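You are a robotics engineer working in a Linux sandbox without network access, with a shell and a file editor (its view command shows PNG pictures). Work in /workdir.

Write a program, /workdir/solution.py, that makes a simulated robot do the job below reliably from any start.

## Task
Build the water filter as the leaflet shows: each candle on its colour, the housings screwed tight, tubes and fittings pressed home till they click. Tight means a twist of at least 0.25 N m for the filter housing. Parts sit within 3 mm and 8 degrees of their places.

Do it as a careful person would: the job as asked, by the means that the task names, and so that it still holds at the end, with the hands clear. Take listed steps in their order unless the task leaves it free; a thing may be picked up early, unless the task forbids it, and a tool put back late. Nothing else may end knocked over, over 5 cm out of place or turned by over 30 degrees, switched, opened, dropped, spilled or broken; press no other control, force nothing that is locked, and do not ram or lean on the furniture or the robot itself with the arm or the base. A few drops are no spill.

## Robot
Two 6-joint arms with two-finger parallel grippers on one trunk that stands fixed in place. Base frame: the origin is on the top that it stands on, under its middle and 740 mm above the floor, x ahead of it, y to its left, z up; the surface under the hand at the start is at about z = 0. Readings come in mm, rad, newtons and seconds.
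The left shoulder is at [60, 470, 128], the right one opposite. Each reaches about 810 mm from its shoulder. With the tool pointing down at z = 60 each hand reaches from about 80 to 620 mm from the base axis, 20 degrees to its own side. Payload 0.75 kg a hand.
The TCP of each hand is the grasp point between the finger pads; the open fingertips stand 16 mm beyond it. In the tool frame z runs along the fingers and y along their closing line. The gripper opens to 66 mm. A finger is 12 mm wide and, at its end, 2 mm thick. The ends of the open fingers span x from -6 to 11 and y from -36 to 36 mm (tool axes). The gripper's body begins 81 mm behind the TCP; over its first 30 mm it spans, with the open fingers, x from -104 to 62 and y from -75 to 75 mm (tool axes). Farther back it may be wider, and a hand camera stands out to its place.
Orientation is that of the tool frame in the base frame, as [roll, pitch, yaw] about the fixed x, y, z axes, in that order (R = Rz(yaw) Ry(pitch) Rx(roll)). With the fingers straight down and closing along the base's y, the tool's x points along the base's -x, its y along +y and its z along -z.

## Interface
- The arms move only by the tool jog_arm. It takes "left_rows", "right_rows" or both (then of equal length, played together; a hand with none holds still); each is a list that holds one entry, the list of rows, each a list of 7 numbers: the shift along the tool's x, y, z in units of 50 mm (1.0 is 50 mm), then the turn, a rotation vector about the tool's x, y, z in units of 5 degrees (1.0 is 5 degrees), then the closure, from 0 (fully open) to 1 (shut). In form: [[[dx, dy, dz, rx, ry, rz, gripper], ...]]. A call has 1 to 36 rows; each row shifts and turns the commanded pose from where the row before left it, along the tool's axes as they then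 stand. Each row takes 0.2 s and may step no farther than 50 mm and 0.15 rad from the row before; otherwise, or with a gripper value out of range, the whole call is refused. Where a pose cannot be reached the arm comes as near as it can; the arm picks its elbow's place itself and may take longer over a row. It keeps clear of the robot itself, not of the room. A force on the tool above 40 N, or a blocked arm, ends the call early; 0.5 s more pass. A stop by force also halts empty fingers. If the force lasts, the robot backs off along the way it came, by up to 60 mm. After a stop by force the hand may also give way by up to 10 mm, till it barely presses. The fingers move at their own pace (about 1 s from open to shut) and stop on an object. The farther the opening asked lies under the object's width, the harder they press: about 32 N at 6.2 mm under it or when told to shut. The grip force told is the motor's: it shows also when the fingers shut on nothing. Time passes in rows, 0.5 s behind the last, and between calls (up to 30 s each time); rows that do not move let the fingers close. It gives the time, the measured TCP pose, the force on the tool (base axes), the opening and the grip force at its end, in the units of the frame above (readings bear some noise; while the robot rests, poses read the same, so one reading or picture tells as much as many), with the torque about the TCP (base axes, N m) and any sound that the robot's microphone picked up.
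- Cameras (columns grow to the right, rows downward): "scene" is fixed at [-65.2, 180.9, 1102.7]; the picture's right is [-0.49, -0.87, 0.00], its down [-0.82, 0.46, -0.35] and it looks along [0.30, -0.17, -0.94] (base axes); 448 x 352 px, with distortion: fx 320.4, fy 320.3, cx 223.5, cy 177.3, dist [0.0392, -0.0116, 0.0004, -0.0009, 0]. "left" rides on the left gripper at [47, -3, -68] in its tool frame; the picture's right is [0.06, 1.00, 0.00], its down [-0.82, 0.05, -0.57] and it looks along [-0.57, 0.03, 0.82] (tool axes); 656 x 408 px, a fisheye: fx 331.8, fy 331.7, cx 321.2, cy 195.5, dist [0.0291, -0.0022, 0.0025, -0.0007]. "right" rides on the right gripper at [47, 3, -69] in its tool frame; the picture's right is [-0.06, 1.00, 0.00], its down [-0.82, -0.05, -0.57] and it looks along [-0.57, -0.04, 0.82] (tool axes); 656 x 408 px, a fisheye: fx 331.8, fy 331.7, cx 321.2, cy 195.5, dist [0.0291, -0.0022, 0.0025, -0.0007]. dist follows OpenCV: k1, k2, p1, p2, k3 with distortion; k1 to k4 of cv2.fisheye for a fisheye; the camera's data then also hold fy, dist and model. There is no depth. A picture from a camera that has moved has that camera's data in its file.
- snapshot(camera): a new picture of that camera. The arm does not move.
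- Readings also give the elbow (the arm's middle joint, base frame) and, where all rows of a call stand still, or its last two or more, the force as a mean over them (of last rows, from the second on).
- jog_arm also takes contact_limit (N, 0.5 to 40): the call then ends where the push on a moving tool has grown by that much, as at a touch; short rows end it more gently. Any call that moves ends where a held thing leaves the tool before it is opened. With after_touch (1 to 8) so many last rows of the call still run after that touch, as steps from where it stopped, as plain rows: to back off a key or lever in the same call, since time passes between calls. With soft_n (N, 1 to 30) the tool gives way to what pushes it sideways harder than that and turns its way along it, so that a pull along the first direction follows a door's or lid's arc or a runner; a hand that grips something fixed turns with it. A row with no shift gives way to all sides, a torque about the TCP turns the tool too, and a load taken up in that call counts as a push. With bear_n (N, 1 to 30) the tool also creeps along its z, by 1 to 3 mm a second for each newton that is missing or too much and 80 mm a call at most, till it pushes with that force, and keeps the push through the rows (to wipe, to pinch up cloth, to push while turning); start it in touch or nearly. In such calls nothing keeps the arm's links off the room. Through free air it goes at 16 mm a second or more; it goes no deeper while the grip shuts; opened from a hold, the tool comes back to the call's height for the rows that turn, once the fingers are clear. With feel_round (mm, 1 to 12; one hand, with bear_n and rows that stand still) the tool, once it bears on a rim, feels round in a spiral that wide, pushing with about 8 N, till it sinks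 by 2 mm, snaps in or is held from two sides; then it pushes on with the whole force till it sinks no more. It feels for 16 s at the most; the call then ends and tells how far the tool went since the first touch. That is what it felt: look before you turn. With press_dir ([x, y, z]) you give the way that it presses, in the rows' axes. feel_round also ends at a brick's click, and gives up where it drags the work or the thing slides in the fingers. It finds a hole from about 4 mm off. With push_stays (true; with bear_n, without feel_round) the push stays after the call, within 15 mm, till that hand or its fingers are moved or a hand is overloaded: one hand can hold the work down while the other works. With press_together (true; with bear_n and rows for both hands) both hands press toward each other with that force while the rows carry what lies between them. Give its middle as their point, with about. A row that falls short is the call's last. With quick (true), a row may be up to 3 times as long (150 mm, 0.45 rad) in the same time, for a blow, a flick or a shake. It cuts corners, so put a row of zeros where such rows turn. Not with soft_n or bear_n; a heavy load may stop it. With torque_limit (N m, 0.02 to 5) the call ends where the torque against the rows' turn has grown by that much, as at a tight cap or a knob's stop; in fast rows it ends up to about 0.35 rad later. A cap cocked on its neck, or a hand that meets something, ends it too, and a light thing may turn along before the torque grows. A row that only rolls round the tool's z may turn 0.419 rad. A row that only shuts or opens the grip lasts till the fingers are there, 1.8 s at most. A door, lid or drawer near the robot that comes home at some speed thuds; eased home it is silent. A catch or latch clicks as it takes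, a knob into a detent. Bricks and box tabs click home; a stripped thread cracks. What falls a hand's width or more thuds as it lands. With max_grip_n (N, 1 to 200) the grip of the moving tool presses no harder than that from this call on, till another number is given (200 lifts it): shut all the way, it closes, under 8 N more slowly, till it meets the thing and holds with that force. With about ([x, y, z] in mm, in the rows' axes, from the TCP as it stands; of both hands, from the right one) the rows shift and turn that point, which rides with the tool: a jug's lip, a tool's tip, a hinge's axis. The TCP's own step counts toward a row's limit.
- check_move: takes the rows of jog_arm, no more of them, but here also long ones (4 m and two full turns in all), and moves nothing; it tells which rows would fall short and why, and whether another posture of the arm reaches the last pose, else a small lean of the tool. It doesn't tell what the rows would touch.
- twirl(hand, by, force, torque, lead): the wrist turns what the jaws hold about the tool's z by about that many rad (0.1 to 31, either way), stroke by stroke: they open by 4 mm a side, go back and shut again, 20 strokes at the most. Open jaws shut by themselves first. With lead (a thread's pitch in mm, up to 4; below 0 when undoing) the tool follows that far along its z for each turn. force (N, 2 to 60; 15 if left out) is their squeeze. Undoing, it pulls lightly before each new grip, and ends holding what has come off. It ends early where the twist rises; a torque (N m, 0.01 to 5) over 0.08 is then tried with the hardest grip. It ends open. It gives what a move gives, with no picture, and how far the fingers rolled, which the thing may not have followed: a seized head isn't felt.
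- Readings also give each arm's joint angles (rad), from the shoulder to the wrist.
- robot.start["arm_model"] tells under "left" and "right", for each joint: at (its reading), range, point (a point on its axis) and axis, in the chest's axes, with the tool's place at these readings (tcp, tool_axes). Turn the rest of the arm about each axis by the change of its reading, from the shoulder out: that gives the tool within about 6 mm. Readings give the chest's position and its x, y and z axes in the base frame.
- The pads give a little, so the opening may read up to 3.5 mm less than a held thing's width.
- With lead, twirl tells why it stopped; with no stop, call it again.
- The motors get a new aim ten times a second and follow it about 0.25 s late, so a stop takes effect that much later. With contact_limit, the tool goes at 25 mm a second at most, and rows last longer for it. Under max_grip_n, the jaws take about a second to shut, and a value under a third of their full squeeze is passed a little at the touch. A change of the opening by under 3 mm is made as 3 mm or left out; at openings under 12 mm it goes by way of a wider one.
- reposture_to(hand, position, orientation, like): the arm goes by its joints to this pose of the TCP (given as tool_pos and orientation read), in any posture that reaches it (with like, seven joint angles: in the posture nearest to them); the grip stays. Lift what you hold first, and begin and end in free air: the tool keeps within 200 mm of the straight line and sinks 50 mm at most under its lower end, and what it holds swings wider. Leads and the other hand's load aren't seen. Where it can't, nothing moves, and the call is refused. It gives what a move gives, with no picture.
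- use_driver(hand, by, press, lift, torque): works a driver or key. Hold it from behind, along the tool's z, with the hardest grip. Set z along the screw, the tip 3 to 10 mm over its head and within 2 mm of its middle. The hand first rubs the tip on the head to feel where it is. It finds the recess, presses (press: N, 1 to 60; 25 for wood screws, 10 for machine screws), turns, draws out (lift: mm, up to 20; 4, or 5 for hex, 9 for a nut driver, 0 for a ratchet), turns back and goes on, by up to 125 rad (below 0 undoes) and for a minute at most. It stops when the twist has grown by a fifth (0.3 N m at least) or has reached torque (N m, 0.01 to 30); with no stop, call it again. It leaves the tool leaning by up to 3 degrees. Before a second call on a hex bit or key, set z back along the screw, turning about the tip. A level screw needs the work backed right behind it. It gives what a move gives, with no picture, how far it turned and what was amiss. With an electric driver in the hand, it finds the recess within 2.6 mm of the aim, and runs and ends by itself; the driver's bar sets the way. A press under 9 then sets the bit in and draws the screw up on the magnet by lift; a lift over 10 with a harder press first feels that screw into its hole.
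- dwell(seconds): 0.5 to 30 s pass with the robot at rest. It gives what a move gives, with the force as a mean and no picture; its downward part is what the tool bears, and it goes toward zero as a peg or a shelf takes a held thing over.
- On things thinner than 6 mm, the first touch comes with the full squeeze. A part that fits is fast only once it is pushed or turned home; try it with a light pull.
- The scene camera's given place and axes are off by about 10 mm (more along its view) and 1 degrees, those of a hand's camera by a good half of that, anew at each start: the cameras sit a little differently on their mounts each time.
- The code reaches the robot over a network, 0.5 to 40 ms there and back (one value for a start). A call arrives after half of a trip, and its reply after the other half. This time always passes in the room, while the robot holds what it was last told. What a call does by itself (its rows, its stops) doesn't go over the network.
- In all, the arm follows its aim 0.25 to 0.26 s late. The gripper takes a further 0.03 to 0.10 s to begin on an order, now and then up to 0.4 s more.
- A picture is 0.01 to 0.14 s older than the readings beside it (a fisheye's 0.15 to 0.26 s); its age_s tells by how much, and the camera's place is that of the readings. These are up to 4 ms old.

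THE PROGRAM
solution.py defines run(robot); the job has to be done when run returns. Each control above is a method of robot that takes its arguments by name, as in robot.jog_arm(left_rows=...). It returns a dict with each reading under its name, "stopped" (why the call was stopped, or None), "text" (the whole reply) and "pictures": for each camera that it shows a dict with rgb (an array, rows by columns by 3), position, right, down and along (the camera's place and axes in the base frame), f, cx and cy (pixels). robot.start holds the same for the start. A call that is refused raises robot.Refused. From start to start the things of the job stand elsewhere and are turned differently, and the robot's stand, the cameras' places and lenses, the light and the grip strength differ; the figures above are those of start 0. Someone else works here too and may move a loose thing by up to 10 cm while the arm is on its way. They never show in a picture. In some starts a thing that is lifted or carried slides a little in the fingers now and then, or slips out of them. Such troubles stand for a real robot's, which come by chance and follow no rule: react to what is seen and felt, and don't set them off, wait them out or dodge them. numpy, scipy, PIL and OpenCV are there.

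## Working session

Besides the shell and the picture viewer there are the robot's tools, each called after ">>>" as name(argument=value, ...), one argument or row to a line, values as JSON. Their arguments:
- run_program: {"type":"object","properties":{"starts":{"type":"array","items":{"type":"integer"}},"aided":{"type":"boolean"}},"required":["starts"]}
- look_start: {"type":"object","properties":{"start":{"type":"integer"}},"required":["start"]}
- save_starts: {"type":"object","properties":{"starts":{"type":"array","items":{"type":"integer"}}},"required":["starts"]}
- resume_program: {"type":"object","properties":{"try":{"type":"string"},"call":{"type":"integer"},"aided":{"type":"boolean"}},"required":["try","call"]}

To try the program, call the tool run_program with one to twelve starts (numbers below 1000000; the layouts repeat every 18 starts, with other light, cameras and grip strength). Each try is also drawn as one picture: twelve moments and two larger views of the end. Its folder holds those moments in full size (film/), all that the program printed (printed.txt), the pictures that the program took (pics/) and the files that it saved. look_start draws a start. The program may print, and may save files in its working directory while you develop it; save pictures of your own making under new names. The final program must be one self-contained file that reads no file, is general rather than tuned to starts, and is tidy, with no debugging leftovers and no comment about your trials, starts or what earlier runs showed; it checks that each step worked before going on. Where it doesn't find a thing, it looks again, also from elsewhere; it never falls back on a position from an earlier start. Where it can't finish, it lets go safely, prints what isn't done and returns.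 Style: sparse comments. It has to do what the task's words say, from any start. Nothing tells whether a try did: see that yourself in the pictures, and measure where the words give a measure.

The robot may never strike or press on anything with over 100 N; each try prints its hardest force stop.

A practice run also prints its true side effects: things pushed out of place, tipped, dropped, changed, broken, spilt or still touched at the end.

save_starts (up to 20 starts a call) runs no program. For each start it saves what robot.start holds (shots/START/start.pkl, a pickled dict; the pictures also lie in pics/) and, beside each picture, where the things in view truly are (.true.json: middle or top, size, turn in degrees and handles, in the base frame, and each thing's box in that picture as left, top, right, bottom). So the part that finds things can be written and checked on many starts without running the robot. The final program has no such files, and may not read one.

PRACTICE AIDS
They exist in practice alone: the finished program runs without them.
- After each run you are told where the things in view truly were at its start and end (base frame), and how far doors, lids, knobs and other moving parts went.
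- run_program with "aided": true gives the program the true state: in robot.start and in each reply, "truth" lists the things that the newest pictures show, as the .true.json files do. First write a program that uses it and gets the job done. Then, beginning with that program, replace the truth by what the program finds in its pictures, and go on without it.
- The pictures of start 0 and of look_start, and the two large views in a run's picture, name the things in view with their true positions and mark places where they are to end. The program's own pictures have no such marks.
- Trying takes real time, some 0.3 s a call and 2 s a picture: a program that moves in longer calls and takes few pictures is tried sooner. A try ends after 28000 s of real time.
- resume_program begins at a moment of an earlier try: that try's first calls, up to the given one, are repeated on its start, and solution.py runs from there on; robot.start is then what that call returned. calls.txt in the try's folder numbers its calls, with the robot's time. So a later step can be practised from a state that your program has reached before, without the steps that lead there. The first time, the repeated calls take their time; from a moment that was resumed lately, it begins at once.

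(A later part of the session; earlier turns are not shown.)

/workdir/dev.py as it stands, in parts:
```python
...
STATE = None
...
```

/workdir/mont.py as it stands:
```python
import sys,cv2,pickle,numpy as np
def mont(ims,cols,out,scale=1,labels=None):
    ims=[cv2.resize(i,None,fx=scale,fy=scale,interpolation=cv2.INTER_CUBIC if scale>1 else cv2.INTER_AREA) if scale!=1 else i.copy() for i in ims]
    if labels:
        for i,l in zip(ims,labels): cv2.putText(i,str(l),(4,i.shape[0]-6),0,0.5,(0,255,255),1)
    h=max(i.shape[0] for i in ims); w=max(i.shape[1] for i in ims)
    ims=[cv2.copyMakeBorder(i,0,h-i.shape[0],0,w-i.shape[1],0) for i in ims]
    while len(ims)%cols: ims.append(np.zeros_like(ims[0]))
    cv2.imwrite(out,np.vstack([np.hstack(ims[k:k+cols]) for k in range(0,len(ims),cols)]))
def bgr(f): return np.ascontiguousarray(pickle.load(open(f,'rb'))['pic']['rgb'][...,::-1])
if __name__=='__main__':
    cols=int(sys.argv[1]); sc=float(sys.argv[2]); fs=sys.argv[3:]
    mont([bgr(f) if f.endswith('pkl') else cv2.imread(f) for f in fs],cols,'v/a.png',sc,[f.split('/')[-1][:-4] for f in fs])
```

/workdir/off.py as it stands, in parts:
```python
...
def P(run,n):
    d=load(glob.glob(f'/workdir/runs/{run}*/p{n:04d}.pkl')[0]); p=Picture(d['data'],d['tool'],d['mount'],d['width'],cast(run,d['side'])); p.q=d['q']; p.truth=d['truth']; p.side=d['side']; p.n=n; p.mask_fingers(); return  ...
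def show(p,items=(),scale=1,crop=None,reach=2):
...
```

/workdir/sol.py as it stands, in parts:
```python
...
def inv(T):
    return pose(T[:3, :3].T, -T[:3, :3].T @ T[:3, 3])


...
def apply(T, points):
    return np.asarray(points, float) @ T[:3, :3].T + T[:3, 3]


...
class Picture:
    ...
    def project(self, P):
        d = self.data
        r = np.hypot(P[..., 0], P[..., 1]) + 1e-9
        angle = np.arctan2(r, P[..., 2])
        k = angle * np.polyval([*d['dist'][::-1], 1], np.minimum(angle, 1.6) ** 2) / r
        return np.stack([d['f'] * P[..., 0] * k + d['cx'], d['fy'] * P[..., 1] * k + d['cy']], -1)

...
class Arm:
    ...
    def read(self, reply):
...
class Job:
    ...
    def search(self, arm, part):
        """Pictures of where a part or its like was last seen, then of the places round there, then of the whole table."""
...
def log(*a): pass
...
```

```bash
cd /workdir; cat exp_spout.py exp_drop.py; grep -A6 "SPOUT DROP" runs/034_start*/log.txt | cut -c10-150 | grep -v "^$" | head -40; cat sh.py; cat src/a_vision.py | sed -n 60,400p
```

```text
CHANCE=dict(candle=.3,gauge=1,elbow=1,bung=.15,tube=.15)
_install=Job.install
def install(J,name,place):
    part=J.room.parts[-1]; arm=J.right
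    if name=='spout' and part.hold is not None and random.random()<.5:
        log('===== spout',J.robot.n); J.use(arm); jog=arm.jog
        def cut(rows,**o):
            k=random.randint(1,max(len(rows)-2,1)); return jog(rows[:k]+[r[:6]+[.6] for r in rows[k:k+3]]+[[0.]*6+[.6]]*2,**o)
        arm.jog=cut
        try: _travel(J.room,arm,shift(z=41)@part.source@inv(part.hold),part)
        except Trouble: pass
        finally: del arm.jog
        arm.slack=np.zeros(6); log(' SPOUT DROP',arm.robot.n,(arm.tool@part.hold)[:3,3]); arm.grip(OPEN); arm.grip(0); J.recover(arm); part.lost=True
        for spot in ((300,60),(200,-60),(400,-100),(300,-180),(190,-240),(400,-280),(300,-400)): J.look_at(arm,np.array(spot,float),300)
        return
    _install(J,name,place)
    if name=='spout':
        for k in range(2):
            for p in J.look_at(arm,apply(part.T,[0,20,0]),330+40*k,-15+30*k):
                head=J.see_head(p,part)
                f=refine(p.behind(J.room.screens(part)),spout_model,head@place,spread((3,3,2),(3,3,10)),(8,5,3,2),[turn('z',y) for y in (8,-8,16,-16)],.6)
                log(' SPOUT AT',p.n,dg(inv(head@place)@f.T),f.hits,f.tried)
Job.install=install
import random
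_travel=travel; DROPPED=set(); SHARE=.5
def travel(room,arm,goal,part=None):
    if part is None or part in DROPPED or sys._getframe(1).f_code.co_name not in('hook','carry','cover'): return _travel(room,arm,goal,part)
    DROPPED.add(part)
    if part.name not in FALLEN or random.random()>CHANCE.get(part.sort,0): return _travel(room,arm,goal,part)
    jog=arm.jog
    def cut(rows,**o):
        k=random.randint(1,max(len(rows)-2,1)); return jog(rows[:k]+[r[:6]+[max(0.,1-(part.width+14)/66)] for r in rows[k:k+3]]+[[0.]*6+[max(0.,1-(part.width+14)/66)]]*2,**o)
    arm.jog=cut
    try: _travel(room,arm,goal,part)
    except Trouble: pass
    finally: del arm.jog
    arm.slack=np.zeros(6); log(' FORCED DROP',arm.robot.n,(arm.tool@part.hold)[:3,3]); arm.grip(0)
    raise Trouble('dropped')
CHANCE=dict(ring=.3,candle=.4,bung=.4,housing=.4,tube=.5,gauge=.7,elbow=.7,knob=.8)
start109/log.txt: SPOUT DROP 1570 [ 330.73 -309.27   72.98]
start109/log.txt-STATE 1598
start109/log.txt-===== knob 1598 2475.7
start109/log.txt- plan right 4 lean 25 from [-0.12 -0.4  -0.91] to [ 0.02  0.42 -0.91] 26
start109/log.txt- track 1604 [-1.47 -2.1   0.12 -0.   -0.    1.92] 86 86
start109/log.txt- track 1607 [ 0.16 -0.41  0.24  0.    0.    0.53] 121 122
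start109/log.txt- at [-0.74  0.55  0.15  0.06  0.14 -0.41] [1.2 0.3 4.1]
start110/log.txt: SPOUT DROP 1712 [ 333.42 -304.8   128.15]
start110/log.txt-STATE 1738
start110/log.txt-===== knob 1738 2922.9
start110/log.txt- plan right 3 lean 25 from [-0.13 -0.4  -0.91] to [ 0.42 -0.02 -0.91] 26
start110/log.txt- track 1744 [ 0.1  -0.08  0.14 -0.01 -0.01 -0.65] 87 87
start110/log.txt- track 1747 [ 0.08 -0.08  0.32 -0.   -0.   -0.07] 122 122
start110/log.txt- at [ 0.64 -1.22 -0.43  0.04  0.13  0.03] [1.7 0.5 3.3]
start112/log.txt: SPOUT DROP 1219 [ 386.93 -284.95   99.63]
start112/log.txt-STATE 1245
start112/log.txt-===== knob 1245 1885.8
start112/log.txt- plan right 3 lean 0 from [ 0.  0. -1.] to [ 0.  0. -1.] 26
start112/log.txt- track 1251 [ 0.89 -0.81  0.19 -0.03 -0.   11.06] 55 72
start112/log.txt- track 1254 [-0.39 -0.5   0.14  0.02 -0.    1.92] 59 69
start112/log.txt- at [ 0.84  0.49 -0.53  0.    0.05 -0.18] [-9.2  0.6  1. ]
start114/log.txt: SPOUT DROP 1030 [ 297.12 -201.98  169.89]
start114/log.txt-STATE 1056
start114/log.txt-===== knob 1056 1618.3
start114/log.txt- plan right 4 lean 0 from [ 0.  0. -1.] to [ 0.  0. -1.] 26
start114/log.txt- track 1062 [1.29 0.43 0.   0.01 0.01 6.28] 73 73
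start114/log.txt- track 1065 [-0.12 -0.14 -0.52 -0.02  0.03  0.07] 65 70
start114/log.txt- at [-0.21 -0.99 -0.6   0.06  0.08  0.08] [0.4 0.  3.5]
start115/log.txt: SPOUT DROP 1718 [486.58  67.46  39.7 ]
start115/log.txt-STATE 1746
start115/log.txt-===== knob 1746 2909.8
start115/log.txt- plan right 5 lean 15 from [ 0.05 -0.25 -0.97] to [ 0.25 -0.05 -0.97] 26
start115/log.txt- track 1752 [ 1.6  -0.02 -0.58 -0.    0.   -5.03] 123 123
start115/log.txt- track 1755 [ 0.01 -0.04 -0.2   0.03  0.    0.34] 122 122
start115/log.txt- at [-0.37 -0.29 -0.3   0.62 -0.43 -0.21] [-9.8  1.2  0.6]
start116/log.txt: SPOUT DROP 1199 [317.72  23.24 147.98]
start116/log.txt-STATE 1225
start116/log.txt-===== knob 1225 1892.6
start116/log.txt- plan right 3 lean 0 from [-0.  0. -1.] to [ 0.  0. -1.] 26
start116/log.txt- track 1231 [  0.27   0.49   0.12  -0.01   0.01 -11.11] 74 74
from off import *
import sys
def pic(a):
    s,n=a.split('/'); run=sorted(glob.glob('runs/*_start'+s))[-1]
    n=min(k for k in (int(f[-8:-4]) for f in glob.glob(run+'/p[0-9]*.pkl')) if k>=int(n)); p=P(run[5:],n); p.n='%s/%d'%(s,n); return p
if __name__=='__main__': mont([show(pic(a)) for a in sys.argv[2:]],int(sys.argv[1]),'v/a.png',min(1,2.5/int(sys.argv[1])))
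    return np.asarray(points, float) @ T[:3, :3].T + T[:3, 3]


def unit(v):
    return v / (np.linalg.norm(v, axis=-1, keepdims=True) + 1e-12)


def yaw_of(T):
    return np.degrees(np.arctan2(T[1, 0] - T[0, 1], T[0, 0] + T[1, 1]))


def tilt_of(T):
    return np.degrees(np.arccos(np.clip(T[2, 2], -1, 1)))


def upright(p, yaw=0.):
    return pose(p=p) @ turn('z', yaw)


def spread(mm, degrees):
    return np.r_[np.broadcast_to(mm, 3), np.radians(np.broadcast_to(degrees, 3))].astype(float)


def ramp(x, a, b):
    return np.clip((x - a) / (b - a), 0, 1)


# ---------------------------------------------------------------- pictures

def tint(colours, name):
    """How well white-balanced colours match a named material, from 0 to 1."""
    if name is None:
        return np.ones(colours.shape[:-1], np.float32)
    flat = np.maximum(colours, 1e-3).astype(np.float32).reshape(-1, 1, 3)
    h, s, v = np.moveaxis(cv2.cvtColor(flat, cv2.COLOR_RGB2HSV).reshape(colours.shape), -1, 0)
    hue, sat, val = TINTS[name]
    fit = 1. if hue is None else ramp(np.abs((h - hue[0] + 180) % 360 - 180), hue[1] + hue[2], hue[1])
    for x, edges in ((s, sat), (v, val)):
        for none, full in edges:
            fit = fit * ramp(x, none, full)
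    return fit


TINTS = {
    'blue': ((218, 18, 8), [(.25, .5)], [(.12, .2)]),
    'green': ((135, 25, 8), [(.2, .4)], [(.08, .15)]),
    'teal': ((180, 16, 8), [(.25, .45)], [(.08, .15)]),
    'petrol': ((180, 22, 10), [(.15, .3)], [(.04, .08)]),
    'cream': ((42, 10, 8), [(.08, .17), (.48, .38)], [(.35, .5)]),
    'yellow': ((45, 8, 5), [(.55, .7)], [(.25, .4)]),
    'ochre': ((45, 9, 5), [(.3, .45)], [(.05, .1)]),
    'orange': ((20, 7, 4), [(.62, .74)], [(.15, .28)]),
    'amber': ((20, 11, 5), [(.4, .6)], [(.12, .22)]),
    'glass': ((215, 25, 15), [(.02, .1), (.55, .45)], [(.3, .42)]),
    'red': ((2, 10, 8), [(.35, .55)], [(.2, .32)]),
    'wood': ((27, 8, 8), [(.25, .4)], [(.12, .2)]),
    'black': (None, [(.4, .25)], [(.42, .3)]),
    'dark': (None, [], [(.4, .28)]),
    'grey': (None, [(.25, .14)], [(.3, .42)]),
    'white': (None, [(.2, .1)], [(.45, .65)]),
}

Edge = namedtuple('Edge', 'points tangents outward inner outer')
Fit = namedtuple('Fit', 'T hits tried')


def line(a, b, outward, n, inner, outer=None):
    a, b = np.array(a, float), np.array(b, float)
    points = a + np.linspace(0, 1, n)[:, None] * (b - a)
    return Edge(points, np.tile(unit(b - a), (n, 1)), np.tile(np.array(outward, float), (n, 1)), inner, outer)


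def circle(centre, radius, n, inner, outer=None, hole=False):
    a = np.arange(n) * 2 * np.pi / n
    out = np.c_[np.cos(a), np.sin(a), 0 * a]
    return Edge(centre + radius * out, np.cross(UP, out), -out if hole else out, inner, outer)


def keep(edge, chosen):
    return Edge(*(field[chosen] for field in edge[:3]), *edge[3:])


def facing(edge, eye):
    return (edge.outward * unit(eye - edge.points)).sum(1)


def far(edge, eye, limit=.05):
    return keep(edge, facing(edge, eye) < limit)


def near(edge, eye, limit=.05):
    return keep(edge, facing(edge, eye) > limit)


def seam(radius, z, way, eye, inner):
    """The near half of a line round a cylinder, at which its colour ends on the way up or down."""
    edge = near(circle([0, 0, z], radius, 48, inner), eye, .2)
    return edge._replace(outward=0 * edge.outward + way * UP)


def flanks(path, radius, eye, inner, outer=None):
    """The two outlines of a round bar that runs along path."""
    path = np.asarray(path, float)
    along = unit(np.gradient(path, axis=0))
    sight = eye - path
    across = sight - (sight * along).sum(1)[:, None] * along
    k = np.minimum(radius / np.linalg.norm(across, axis=1), 1)[:, None]
    clear = (np.linalg.norm(across, axis=1) > .25 * np.linalg.norm(sight, axis=1)) & (k[:, 0] < .95)
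    edges = []
    for side in (-1, 1):
        out = k * unit(across) + side * np.sqrt(1 - k * k) * unit(np.cross(along, across))
        edges.append(keep(Edge(path + radius * out, along, out, inner, outer), clear))
    return edges


def post(z0, z1, n, x=0., y=0.):
    return np.c_[np.full(n, x), np.full(n, y), np.linspace(z0, z1, n)]


def bend(y, z, radius, first, last, n=8):
    a = np.radians(np.linspace(first, last, n))
    return np.c_[0 * a, y + radius * np.cos(a), z + radius * np.sin(a)]


def lathe(*profile, n=60):
    """Points on a round solid, from (radius, height) pairs."""
    return np.concatenate([circle([0, 0, z], radius, n, None).points for radius, z in profile])


def pipe(path, radius):
    """The convex pieces of a round bar that runs along a path in the y-z plane."""
    legs = unit(np.diff(path, axis=0))
    cuts = [apply(pose(np.c_[[1, 0, 0], np.cross(along, [1, 0, 0]), along], p), lathe((radius, 0), n=36))
            for p, along in zip(path, unit(np.r_[legs[:1], legs] + np.r_[legs, legs[-1:]]))]
    return [np.r_[a, b] for a, b in zip(cuts, cuts[1:])]


def outline(solids, eye, step, inner, outer=None):
    """The outline of a body made of convex solids, with a point every so many mm."""
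    sight = np.concatenate(solids).mean(0) - eye
    right = unit(np.cross(sight, np.eye(3)[np.abs(sight).argmin()]))
    frame = np.c_[right, np.cross(unit(sight), right)] * (sight @ sight)
    hulls, pieces = [], []

    def flatten(points):
        return (points - eye) @ frame / ((points - eye) @ sight)[:, None]

    for points in solids:
        flat = flatten(points)
        hull = cv2.convexHull(flat.astype(np.float32), returnPoints=False)[:, 0]
        hull = np.r_[hull, hull[0]]
        sides = np.diff(flat[hull], axis=0)
        run = np.r_[0, np.linalg.norm(sides, axis=1).cumsum()]
        share, k = np.modf(np.interp(np.arange(step / 2, run[-1], step), run, np.arange(len(run))))
        a, b = points[hull[k.astype(int)]], points[hull[k.astype(int) + 1]]
        spots = a + share[:, None] * (b - a)
        out = unit(np.cross(b - a, spots - eye))
        pieces.append((spots, unit(b - a), out * np.sign((out * (spots - points.mean(0))).sum(1))[:, None]))
        hulls.append((flat[hull[:-1]], unit(sides[:, ::-1] * [-1, 1])))
    edge = Edge(*map(np.concatenate, zip(*pieces)), inner, outer)
    flat = flatten(edge.points + .1 * edge.outward)
    depth = np.max([(flat @ inward.T - (corners * inward).sum(1)).min(1) for corners, inward in hulls], 0)
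    return keep(edge, depth < .03)


def body(colour, step, *solids):
    return lambda eye: [outline(solids, eye, step, colour)]


def placed(model, T):
    back, R = inv(T), T[:3, :3].T
    return lambda eye: [Edge(apply(T, e.points), e.tangents @ R, e.outward @ R, *e[3:]) for e in model(apply(back, eye))]


def finger_model(width):
    def model(eye):
        edges = []
        for s in (-1, 1):
            y = width / 2
            front, back = np.array([8.66, s * (y - .24), 14.76]), np.array([-1.18, s * (y - .24), 14.76])
            root, rim, ridge = np.array([-21.17, s * (y + 5.36), -40]), front + [0, s * 1.97, 0], [15.54, s * (y + 17), -20]
            edges += [line(.85 * front + .15 * back, .15 * front + .85 * back, [0, -s, 1], 12, 'dark'),
                      line(.95 * back + .05 * root, root, [-1, -s, 0], 30, 'dark'),
                      line(.95 * rim + .05 * np.array(ridge), ridge, [1, s, 1], 30, 'dark')]
        return edges
    return model


def in_sight(eye, points, posts):
    x, y, radius, z0, z1 = (np.array(posts) - [*eye[:2], 0, eye[2], eye[2]]).T
    dx, dy, dz = (points - eye + 1e-9).T[..., None]
    t0, t1 = np.sort([z0 / dz, z1 / dz], 0).clip(0, 1)
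    t = np.clip((dx * x + dy * y) / (dx * dx + dy * dy), t0, t1)
    return ((t1 <= t0) | (np.hypot(t * dx - x, t * dy - y) > radius)).all(1)


class Picture:
    """A hand camera's picture, with the camera's place in the room and in the tool."""

    def __init__(self, data, tool, mount, width, cast=None):
        self.data, self.tool, self.mount, self.width = data, tool, mount, width
        rgb = data['rgb'].astype(np.float32)
        smooth = cv2.GaussianBlur(rgb, (0, 0), 1.5)
        low = smooth.min(2)
        white = np.median(smooth[low >= np.percentile(low, 96)], 0)
        self.cast = np.clip(white / white[1], [.86, 1, .84], [1.16, 1, 1.1]) if cast is None else cast
        self.img = cv2.GaussianBlur(rgb / np.float32(self.cast * np.clip(white[1], 165, 240)), (0, 0), .7)
        self.free = np.ones(low.shape, np.uint8)
        self.free[:4], self.free[-4:], self.free[:, :4], self.free[:, -4:] = 0, 0, 0, 0
        self.screens = []

    @property
    def camera(self):
        return self.tool @ self.mount

    def behind(self, posts):
        """The same picture, without what these posts hide."""
        picture = copy(self)
        picture.screens = posts
        return picture

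    def mask_fingers(self):
        for s in (-1, 1):
            y = self.width / 2
            corners = np.array([(9.5, y - 1, 15.3), (-1.8, y - 1, 15.3), (-34, y + 8, -75), (-34, y + 90, -75), (30, y + 60, -68),
                                (24, y + 45, -38), (19, y + 21, -24), (9.5, y + 2.3, 15.3)]) * [1, s, 1]
            outline = np.concatenate([np.linspace(a, b, 12) for a, b in zip(corners, np.roll(corners, -1, 0))])
            cv2.fillPoly(self.free, [self.project(apply(inv(self.mount), outline)).round().astype(np.int32)], 0)

    def project(self, P):
        d = self.data
        r = np.hypot(P[..., 0], P[..., 1]) + 1e-9
        angle = np.arctan2(r, P[..., 2])
        k = angle * np.polyval([*d['dist'][::-1], 1], np.minimum(angle, 1.6) ** 2) / r
        return np.stack([d['f'] * P[..., 0] * k + d['cx'], d['fy'] * P[..., 1] * k + d['cy']], -1)

    def on_level(self, uv, z):
        """Where the sight lines through these pixels meet the level z."""
        d = self.data
        xy = (np.asarray(uv, float) - [d['cx'], d['cy']]) / [d['f'], d['fy']]
        angle = bent = np.linalg.norm(xy, axis=-1, keepdims=True) + 1e-9
        for _ in range(6):
            angle = bent / np.polyval([*d['dist'][::-1], 1], angle ** 2)
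        C = self.camera
        ray = np.concatenate([np.sin(angle) * xy / bent, np.cos(angle)], -1) @ C[:3, :3].T
        return C[:3, 3] + ray * (z - C[2, 3]) / np.minimum(ray[..., 2:], -1e-3)

    def sample(self, uv):
        grid = uv.reshape(len(uv), -1, 2).astype(np.float32)
        return cv2.remap(self.img, grid, None, cv2.INTER_CUBIC, borderMode=cv2.BORDER_REPLICATE).reshape(*uv.shape[:-1], 3)

    def shows(self, Pc):
        """Which points, given in the camera's frame, are neither masked nor behind a known post."""
        uv = self.project(Pc)
        h, w = self.free.shape
        ok = (self.free[np.clip(uv[:, 1], 0, h - 1).astype(int), np.clip(uv[:, 0], 0, w - 1).astype(int)] > 0) & (Pc[:, 2] > 15)
        return ok & in_sight(self.camera[:3, 3], apply(self.camera, Pc), self.screens) if len(self.screens) else ok

    def blobs(self, name, least=25, level=0.):
        """The pixels of each patch of a material that could lie at a level."""
        mask = ((tint(self.img, name) > .5) & (self.free > 0)).astype(np.uint8)
        if len(self.screens):
            mask[mask > 0] = self.shows(apply(inv(self.camera), self.on_level(np.argwhere(mask)[:, ::-1], level)))
        count, labels, stats, _ = cv2.connectedComponentsWithStats(mask)
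        return [np.argwhere(labels == i)[:, ::-1] for i in range(1, count) if stats[i, 4] >= least]

    def plan_view(self, z):
        """The picture as seen from above on the level z, 2 mm a pixel: colours, validity and each pixel's place."""
        C = self.camera
        span = 2 * np.arange(-int(.75 * (C[2, 3] - z)) - 20, int(.75 * (C[2, 3] - z)) + 21)
        spots = np.stack([*np.meshgrid(C[0, 3] + span, C[1, 3] + span), np.full((len(span),) * 2, z)], -1)
        local = apply(inv(C), spots)
        return self.sample(self.project(local)), self.shows(local.reshape(-1, 3)).reshape(len(span), -1), spots

    def trace(self, T, edge, reach):
        """Looks across an edge, placed by T in the camera's frame, for where it really is."""
        edge = keep(edge, self.shows(apply(T, edge.points)))
        if not len(edge.points):
            return np.zeros((0, 3)), np.zeros((0, 2)), np.zeros((0, 2)), 0
        uv = self.project(apply(T, edge.points))
        along = unit(self.project(apply(T, edge.points + .3 * edge.tangents)) - uv)
        normal = along[:, ::-1] * [-1, 1]
        outward = self.project(apply(T, edge.points + .3 * edge.outward)) - uv
        normal *= np.where((normal * outward).sum(1) < 0, -1, 1)[:, None]
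        gap = 4
        steps = np.arange(-int(2 * reach) - gap - 1, int(2 * reach) + gap + 2) * .5
        grid = uv[:, None] + steps[None, :, None] * normal[:, None]
        colours = sum(self.sample(grid + k * along[:, None]) for k in (-1, 0, 1)) / 3
        slope = np.linalg.norm(colours[:, 2:] - colours[:, :-2], axis=2)[:, gap - 1:1 - gap]
        inside = tint(colours, edge.inner)
        match = inside[:, :-2 * gap] * tint(colours, edge.outer)[:, 2 * gap:]
        if edge.inner:
            match = match * (1 - .7 * inside[:, 2 * gap:])
        steps = steps[gap:-gap]
        peak = (slope[:, 1:-1] >= slope[:, 2:]) & (slope[:, 1:-1] > slope[:, :-2])
        score = peak * match[:, 1:-1] * np.sqrt(slope[:, 1:-1]) * (1 - .4 * (steps[1:-1] / reach) ** 2)
        i, j = np.arange(len(uv)), score.argmax(1) + 1
        before, top, after = slope[i, j - 1], slope[i, j], slope[i, j + 1]
        offset = steps[j] + .25 * (before - after) / np.minimum(before - 2 * top + after, -1e-6)
        ok = (score[i, j - 1] > 0) & (match[i, j] > .2) & (top * np.minimum(1.5 * match[i, j], 1) ** 2 > .025)
        return edge.points[ok], (uv + offset[:, None] * normal)[ok], normal[ok], len(uv)


def fit(views, T0, sigma, reaches=(12, 6, 3, 2), start=None):
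    """Fits a pose near T0 to the edges of views: (picture, camera pose, model) each."""
    x = np.zeros(6) if start is None else to_vec(inv(T0) @ start)
    for reach in reaches:
        found, tried = [], 0
        for picture, camera, model in views:
            T = inv(camera) @ T0 @ from_vec(x)
            traces = [picture.trace(T, edge, reach) for edge in model(inv(T)[:3, 3])]
            found.append((picture, inv(camera) @ T0, *(np.concatenate([t[k] for t in traces]) for k in range(3))))
            tried += sum(t[3] for t in traces)

        def misses(x):
            D = from_vec(x)
            return np.concatenate([((p.project(apply(T @ D, P)) - uv) * n).sum(1) for p, T, P, uv, n in found])

        for scale in (reach / 2, reach / 3, reach / 4, reach / 4):
            r = misses(x)
            J = np.array([(misses(x + 1e-5 * e) - r) * 1e5 for e in np.eye(6)]).T
            w = 1 / (1 + (r / scale) ** 2) / max(1., reach / 4) ** 2
            x = x - np.linalg.solve(J.T @ (J * w[:, None]) + np.diag(sigma ** -2.), J.T @ (w * r) + x / sigma ** 2)
    depths = np.concatenate([apply(T @ from_vec(x), P)[:, 2] for _, T, P, _, _ in found])
    return Fit(T0 @ from_vec(x), int((np.abs(misses(x)) < np.clip(140 / depths, 1, 1.6)).sum()), tried)


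def best_fit(views, T0, sigma, reaches, nudges, enough=.7):
    """The same, begun again from nudged poses for as long as too few of the edges are found."""
    best = fit(views, T0, sigma, reaches)
    for nudge in nudges:
        if best.hits > enough * best.tried:
            break
        found = fit(views, T0 @ nudge, sigma, reaches)
        if found.hits > 1.1 * best.hits + 2:
            best = found
    return best


def around(distance, n=6):
    return [pose(p=p) for p in circle([0, 0, 0], distance, n, None).points]
```

```bash
cd /workdir && cat > sp.py <<'E'
from off import *
import re,sys
def drops():
    for run in sorted(glob.glob('runs/034_start*')):
        m=re.search(r'SPOUT DROP (\d+) \[(.*?)\].*?STATE (\d+)',open(run+'/log.txt').read(),re.S)
        if m:
            a,b=int(m.group(1)),int(m.group(3)); at=np.array(m.group(2).split(),float)
            yield run[5:],[n for n in sorted(int(f[-8:-4]) for f in glob.glob(run+'/p[0-9]*.pkl')) if a<n<b],at
if __name__=='__main__':
    ims=[]
    for run,ns,at in drops():
        ps=[P(run,n) for n in ns]
        p=min(ps,key=lambda p:np.linalg.norm(p.project(apply(inv(p.camera),at*[1,1,0]))-[320,130])); p.n='%s/%d'%(run[9:],p.n); ims.append(show(p)[:330,60:600])
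    mont(ims,3,'v/a.png')
E
python3 sp.py
```

```text
(no output)
```

View /workdir/v/a.png

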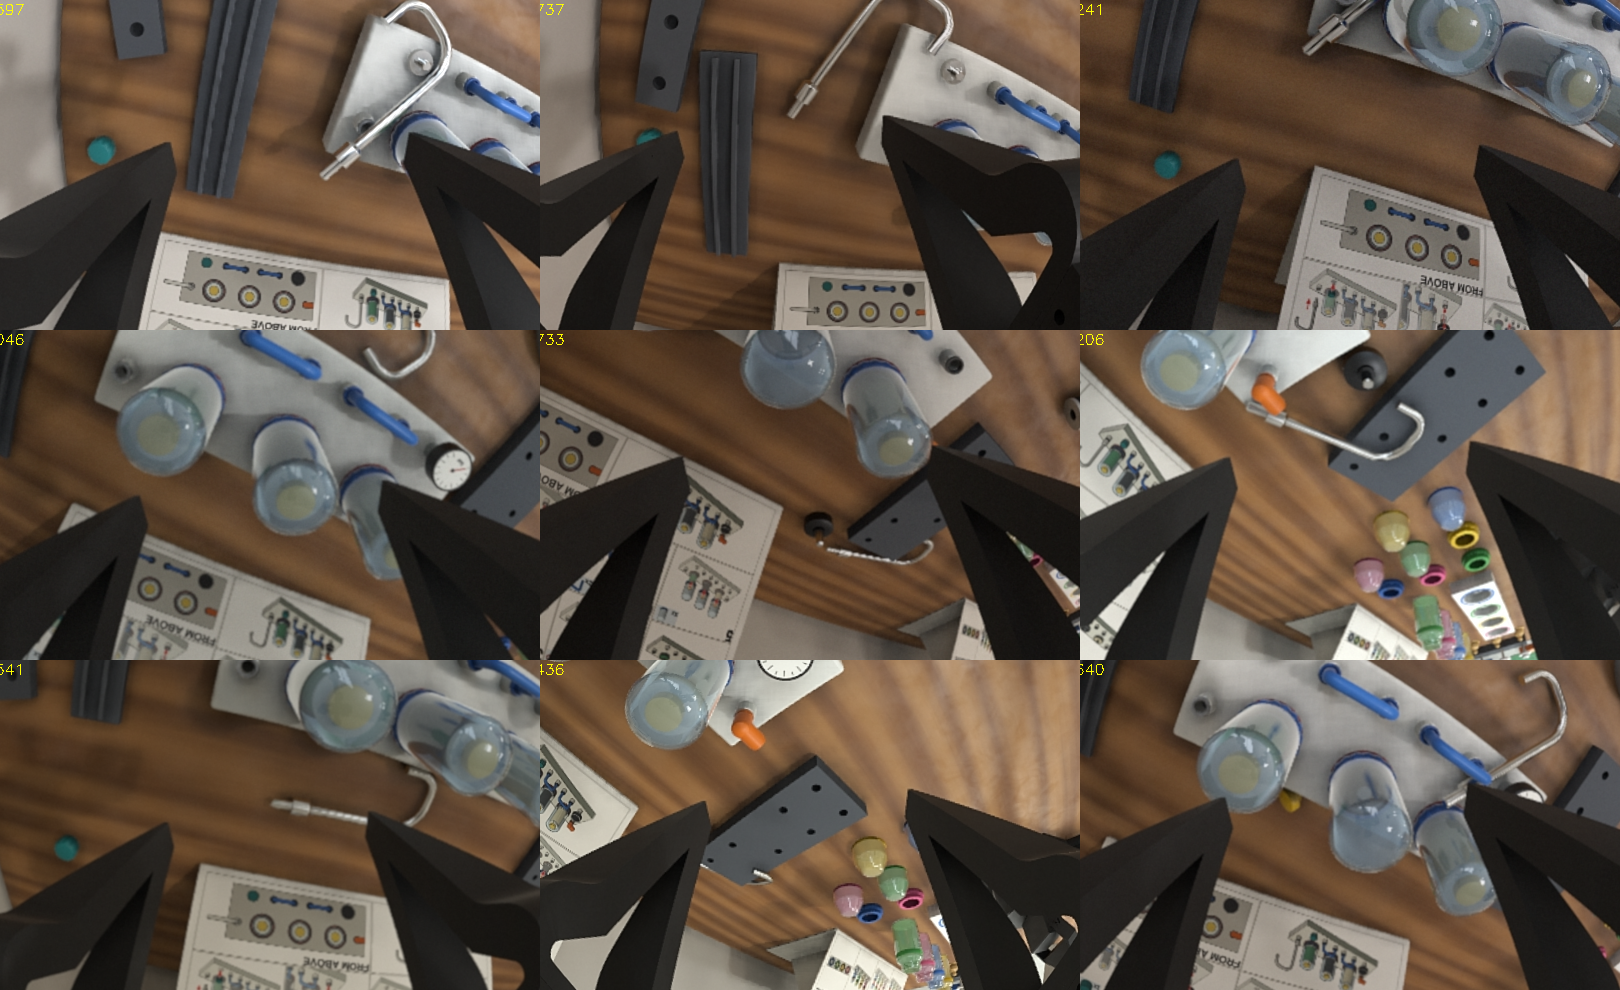

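```bash
cd /workdir && cat > gf.py <<'E'
from off import *
import re,sys
def cases(sort='gauge',runs='runs/03[14]_start*',failed=True):
    for run in sorted(glob.glob(runs)+glob.glob('runs/029_start*')):
        txt=open(run+'/log.txt').read()
        m=re.search(r'===== %s (\d+)(.*?)STATE (\d+)'%sort,txt,re.S)
        if m and 'FORCED' in m.group(2) and ('FAILED' in m.group(2) or not failed):
            ns=[int(x) for x in re.findall(r' sought (\d+)',m.group(2))]
            if ns: yield run[5:],ns,m.group(2)
if __name__=='__main__':
    ims=[]
    for run,ns,t in cases():
        ps=[P(run,n) for n in ns[:5]]
        tr=[[t for t in p.truth if 'gauge' in t['name']] for p in ps]
        print(run,ns[:5],[(t[0]['centre'],t[0]['tilt']) for t in tr if t][:1],re.findall(r'TROUBLE \d+ (.*)',t)[-1])
        t=[t[0] for t in tr if t]
        if t and run.startswith('034'):
            for p in ps[:4]: ims.append(show(p,scale=2,crop=(t[0]['centre'],80)))
    mont(ims,4,'v/a.png')
E
python3 gf.py
```

```text
029_start49 [1551, 1584, 1587, 1590, 1593] [([353.0, 145.0, 26.0], 0)] no gauge is found
029_start53 [1567, 1570, 1573, 1576, 1579] [([247.0, -46.0, 47.0], 69)] no gauge is found
029_start54 [1235, 1238, 1241, 1244, 1247] [([297.0, 23.0, 20.0], 90)] no gauge is found
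031_start74 [1328, 1331, 1334, 1337, 1340] [([210.0, 13.0, 29.0], 130)] no gauge is found
031_start77 [1626, 1629, 1632, 1635, 1638] [([235.0, -11.0, 50.0], 92)] no gauge is found
031_start84 [1246, 1249, 1252, 1255, 1258] [([224.0, 110.0, 65.0], 1)] no gauge is found
034_start109 [1143, 1146, 1149, 1152, 1155] [([238.0, 23.0, 21.0], 180)] no gauge is found
034_start112 [862, 865, 868, 871, 874] [([336.0, 148.0, 62.0], 2)] no gauge is found
034_start115 [1330, 1333, 1336, 1348, 1351] [([407.0, -11.0, 21.0], 180)] the gauge is not where it was
034_start116 [819, 822, 825, 837, 840] [([242.0, 11.0, 21.0], 180)] no gauge is found
```

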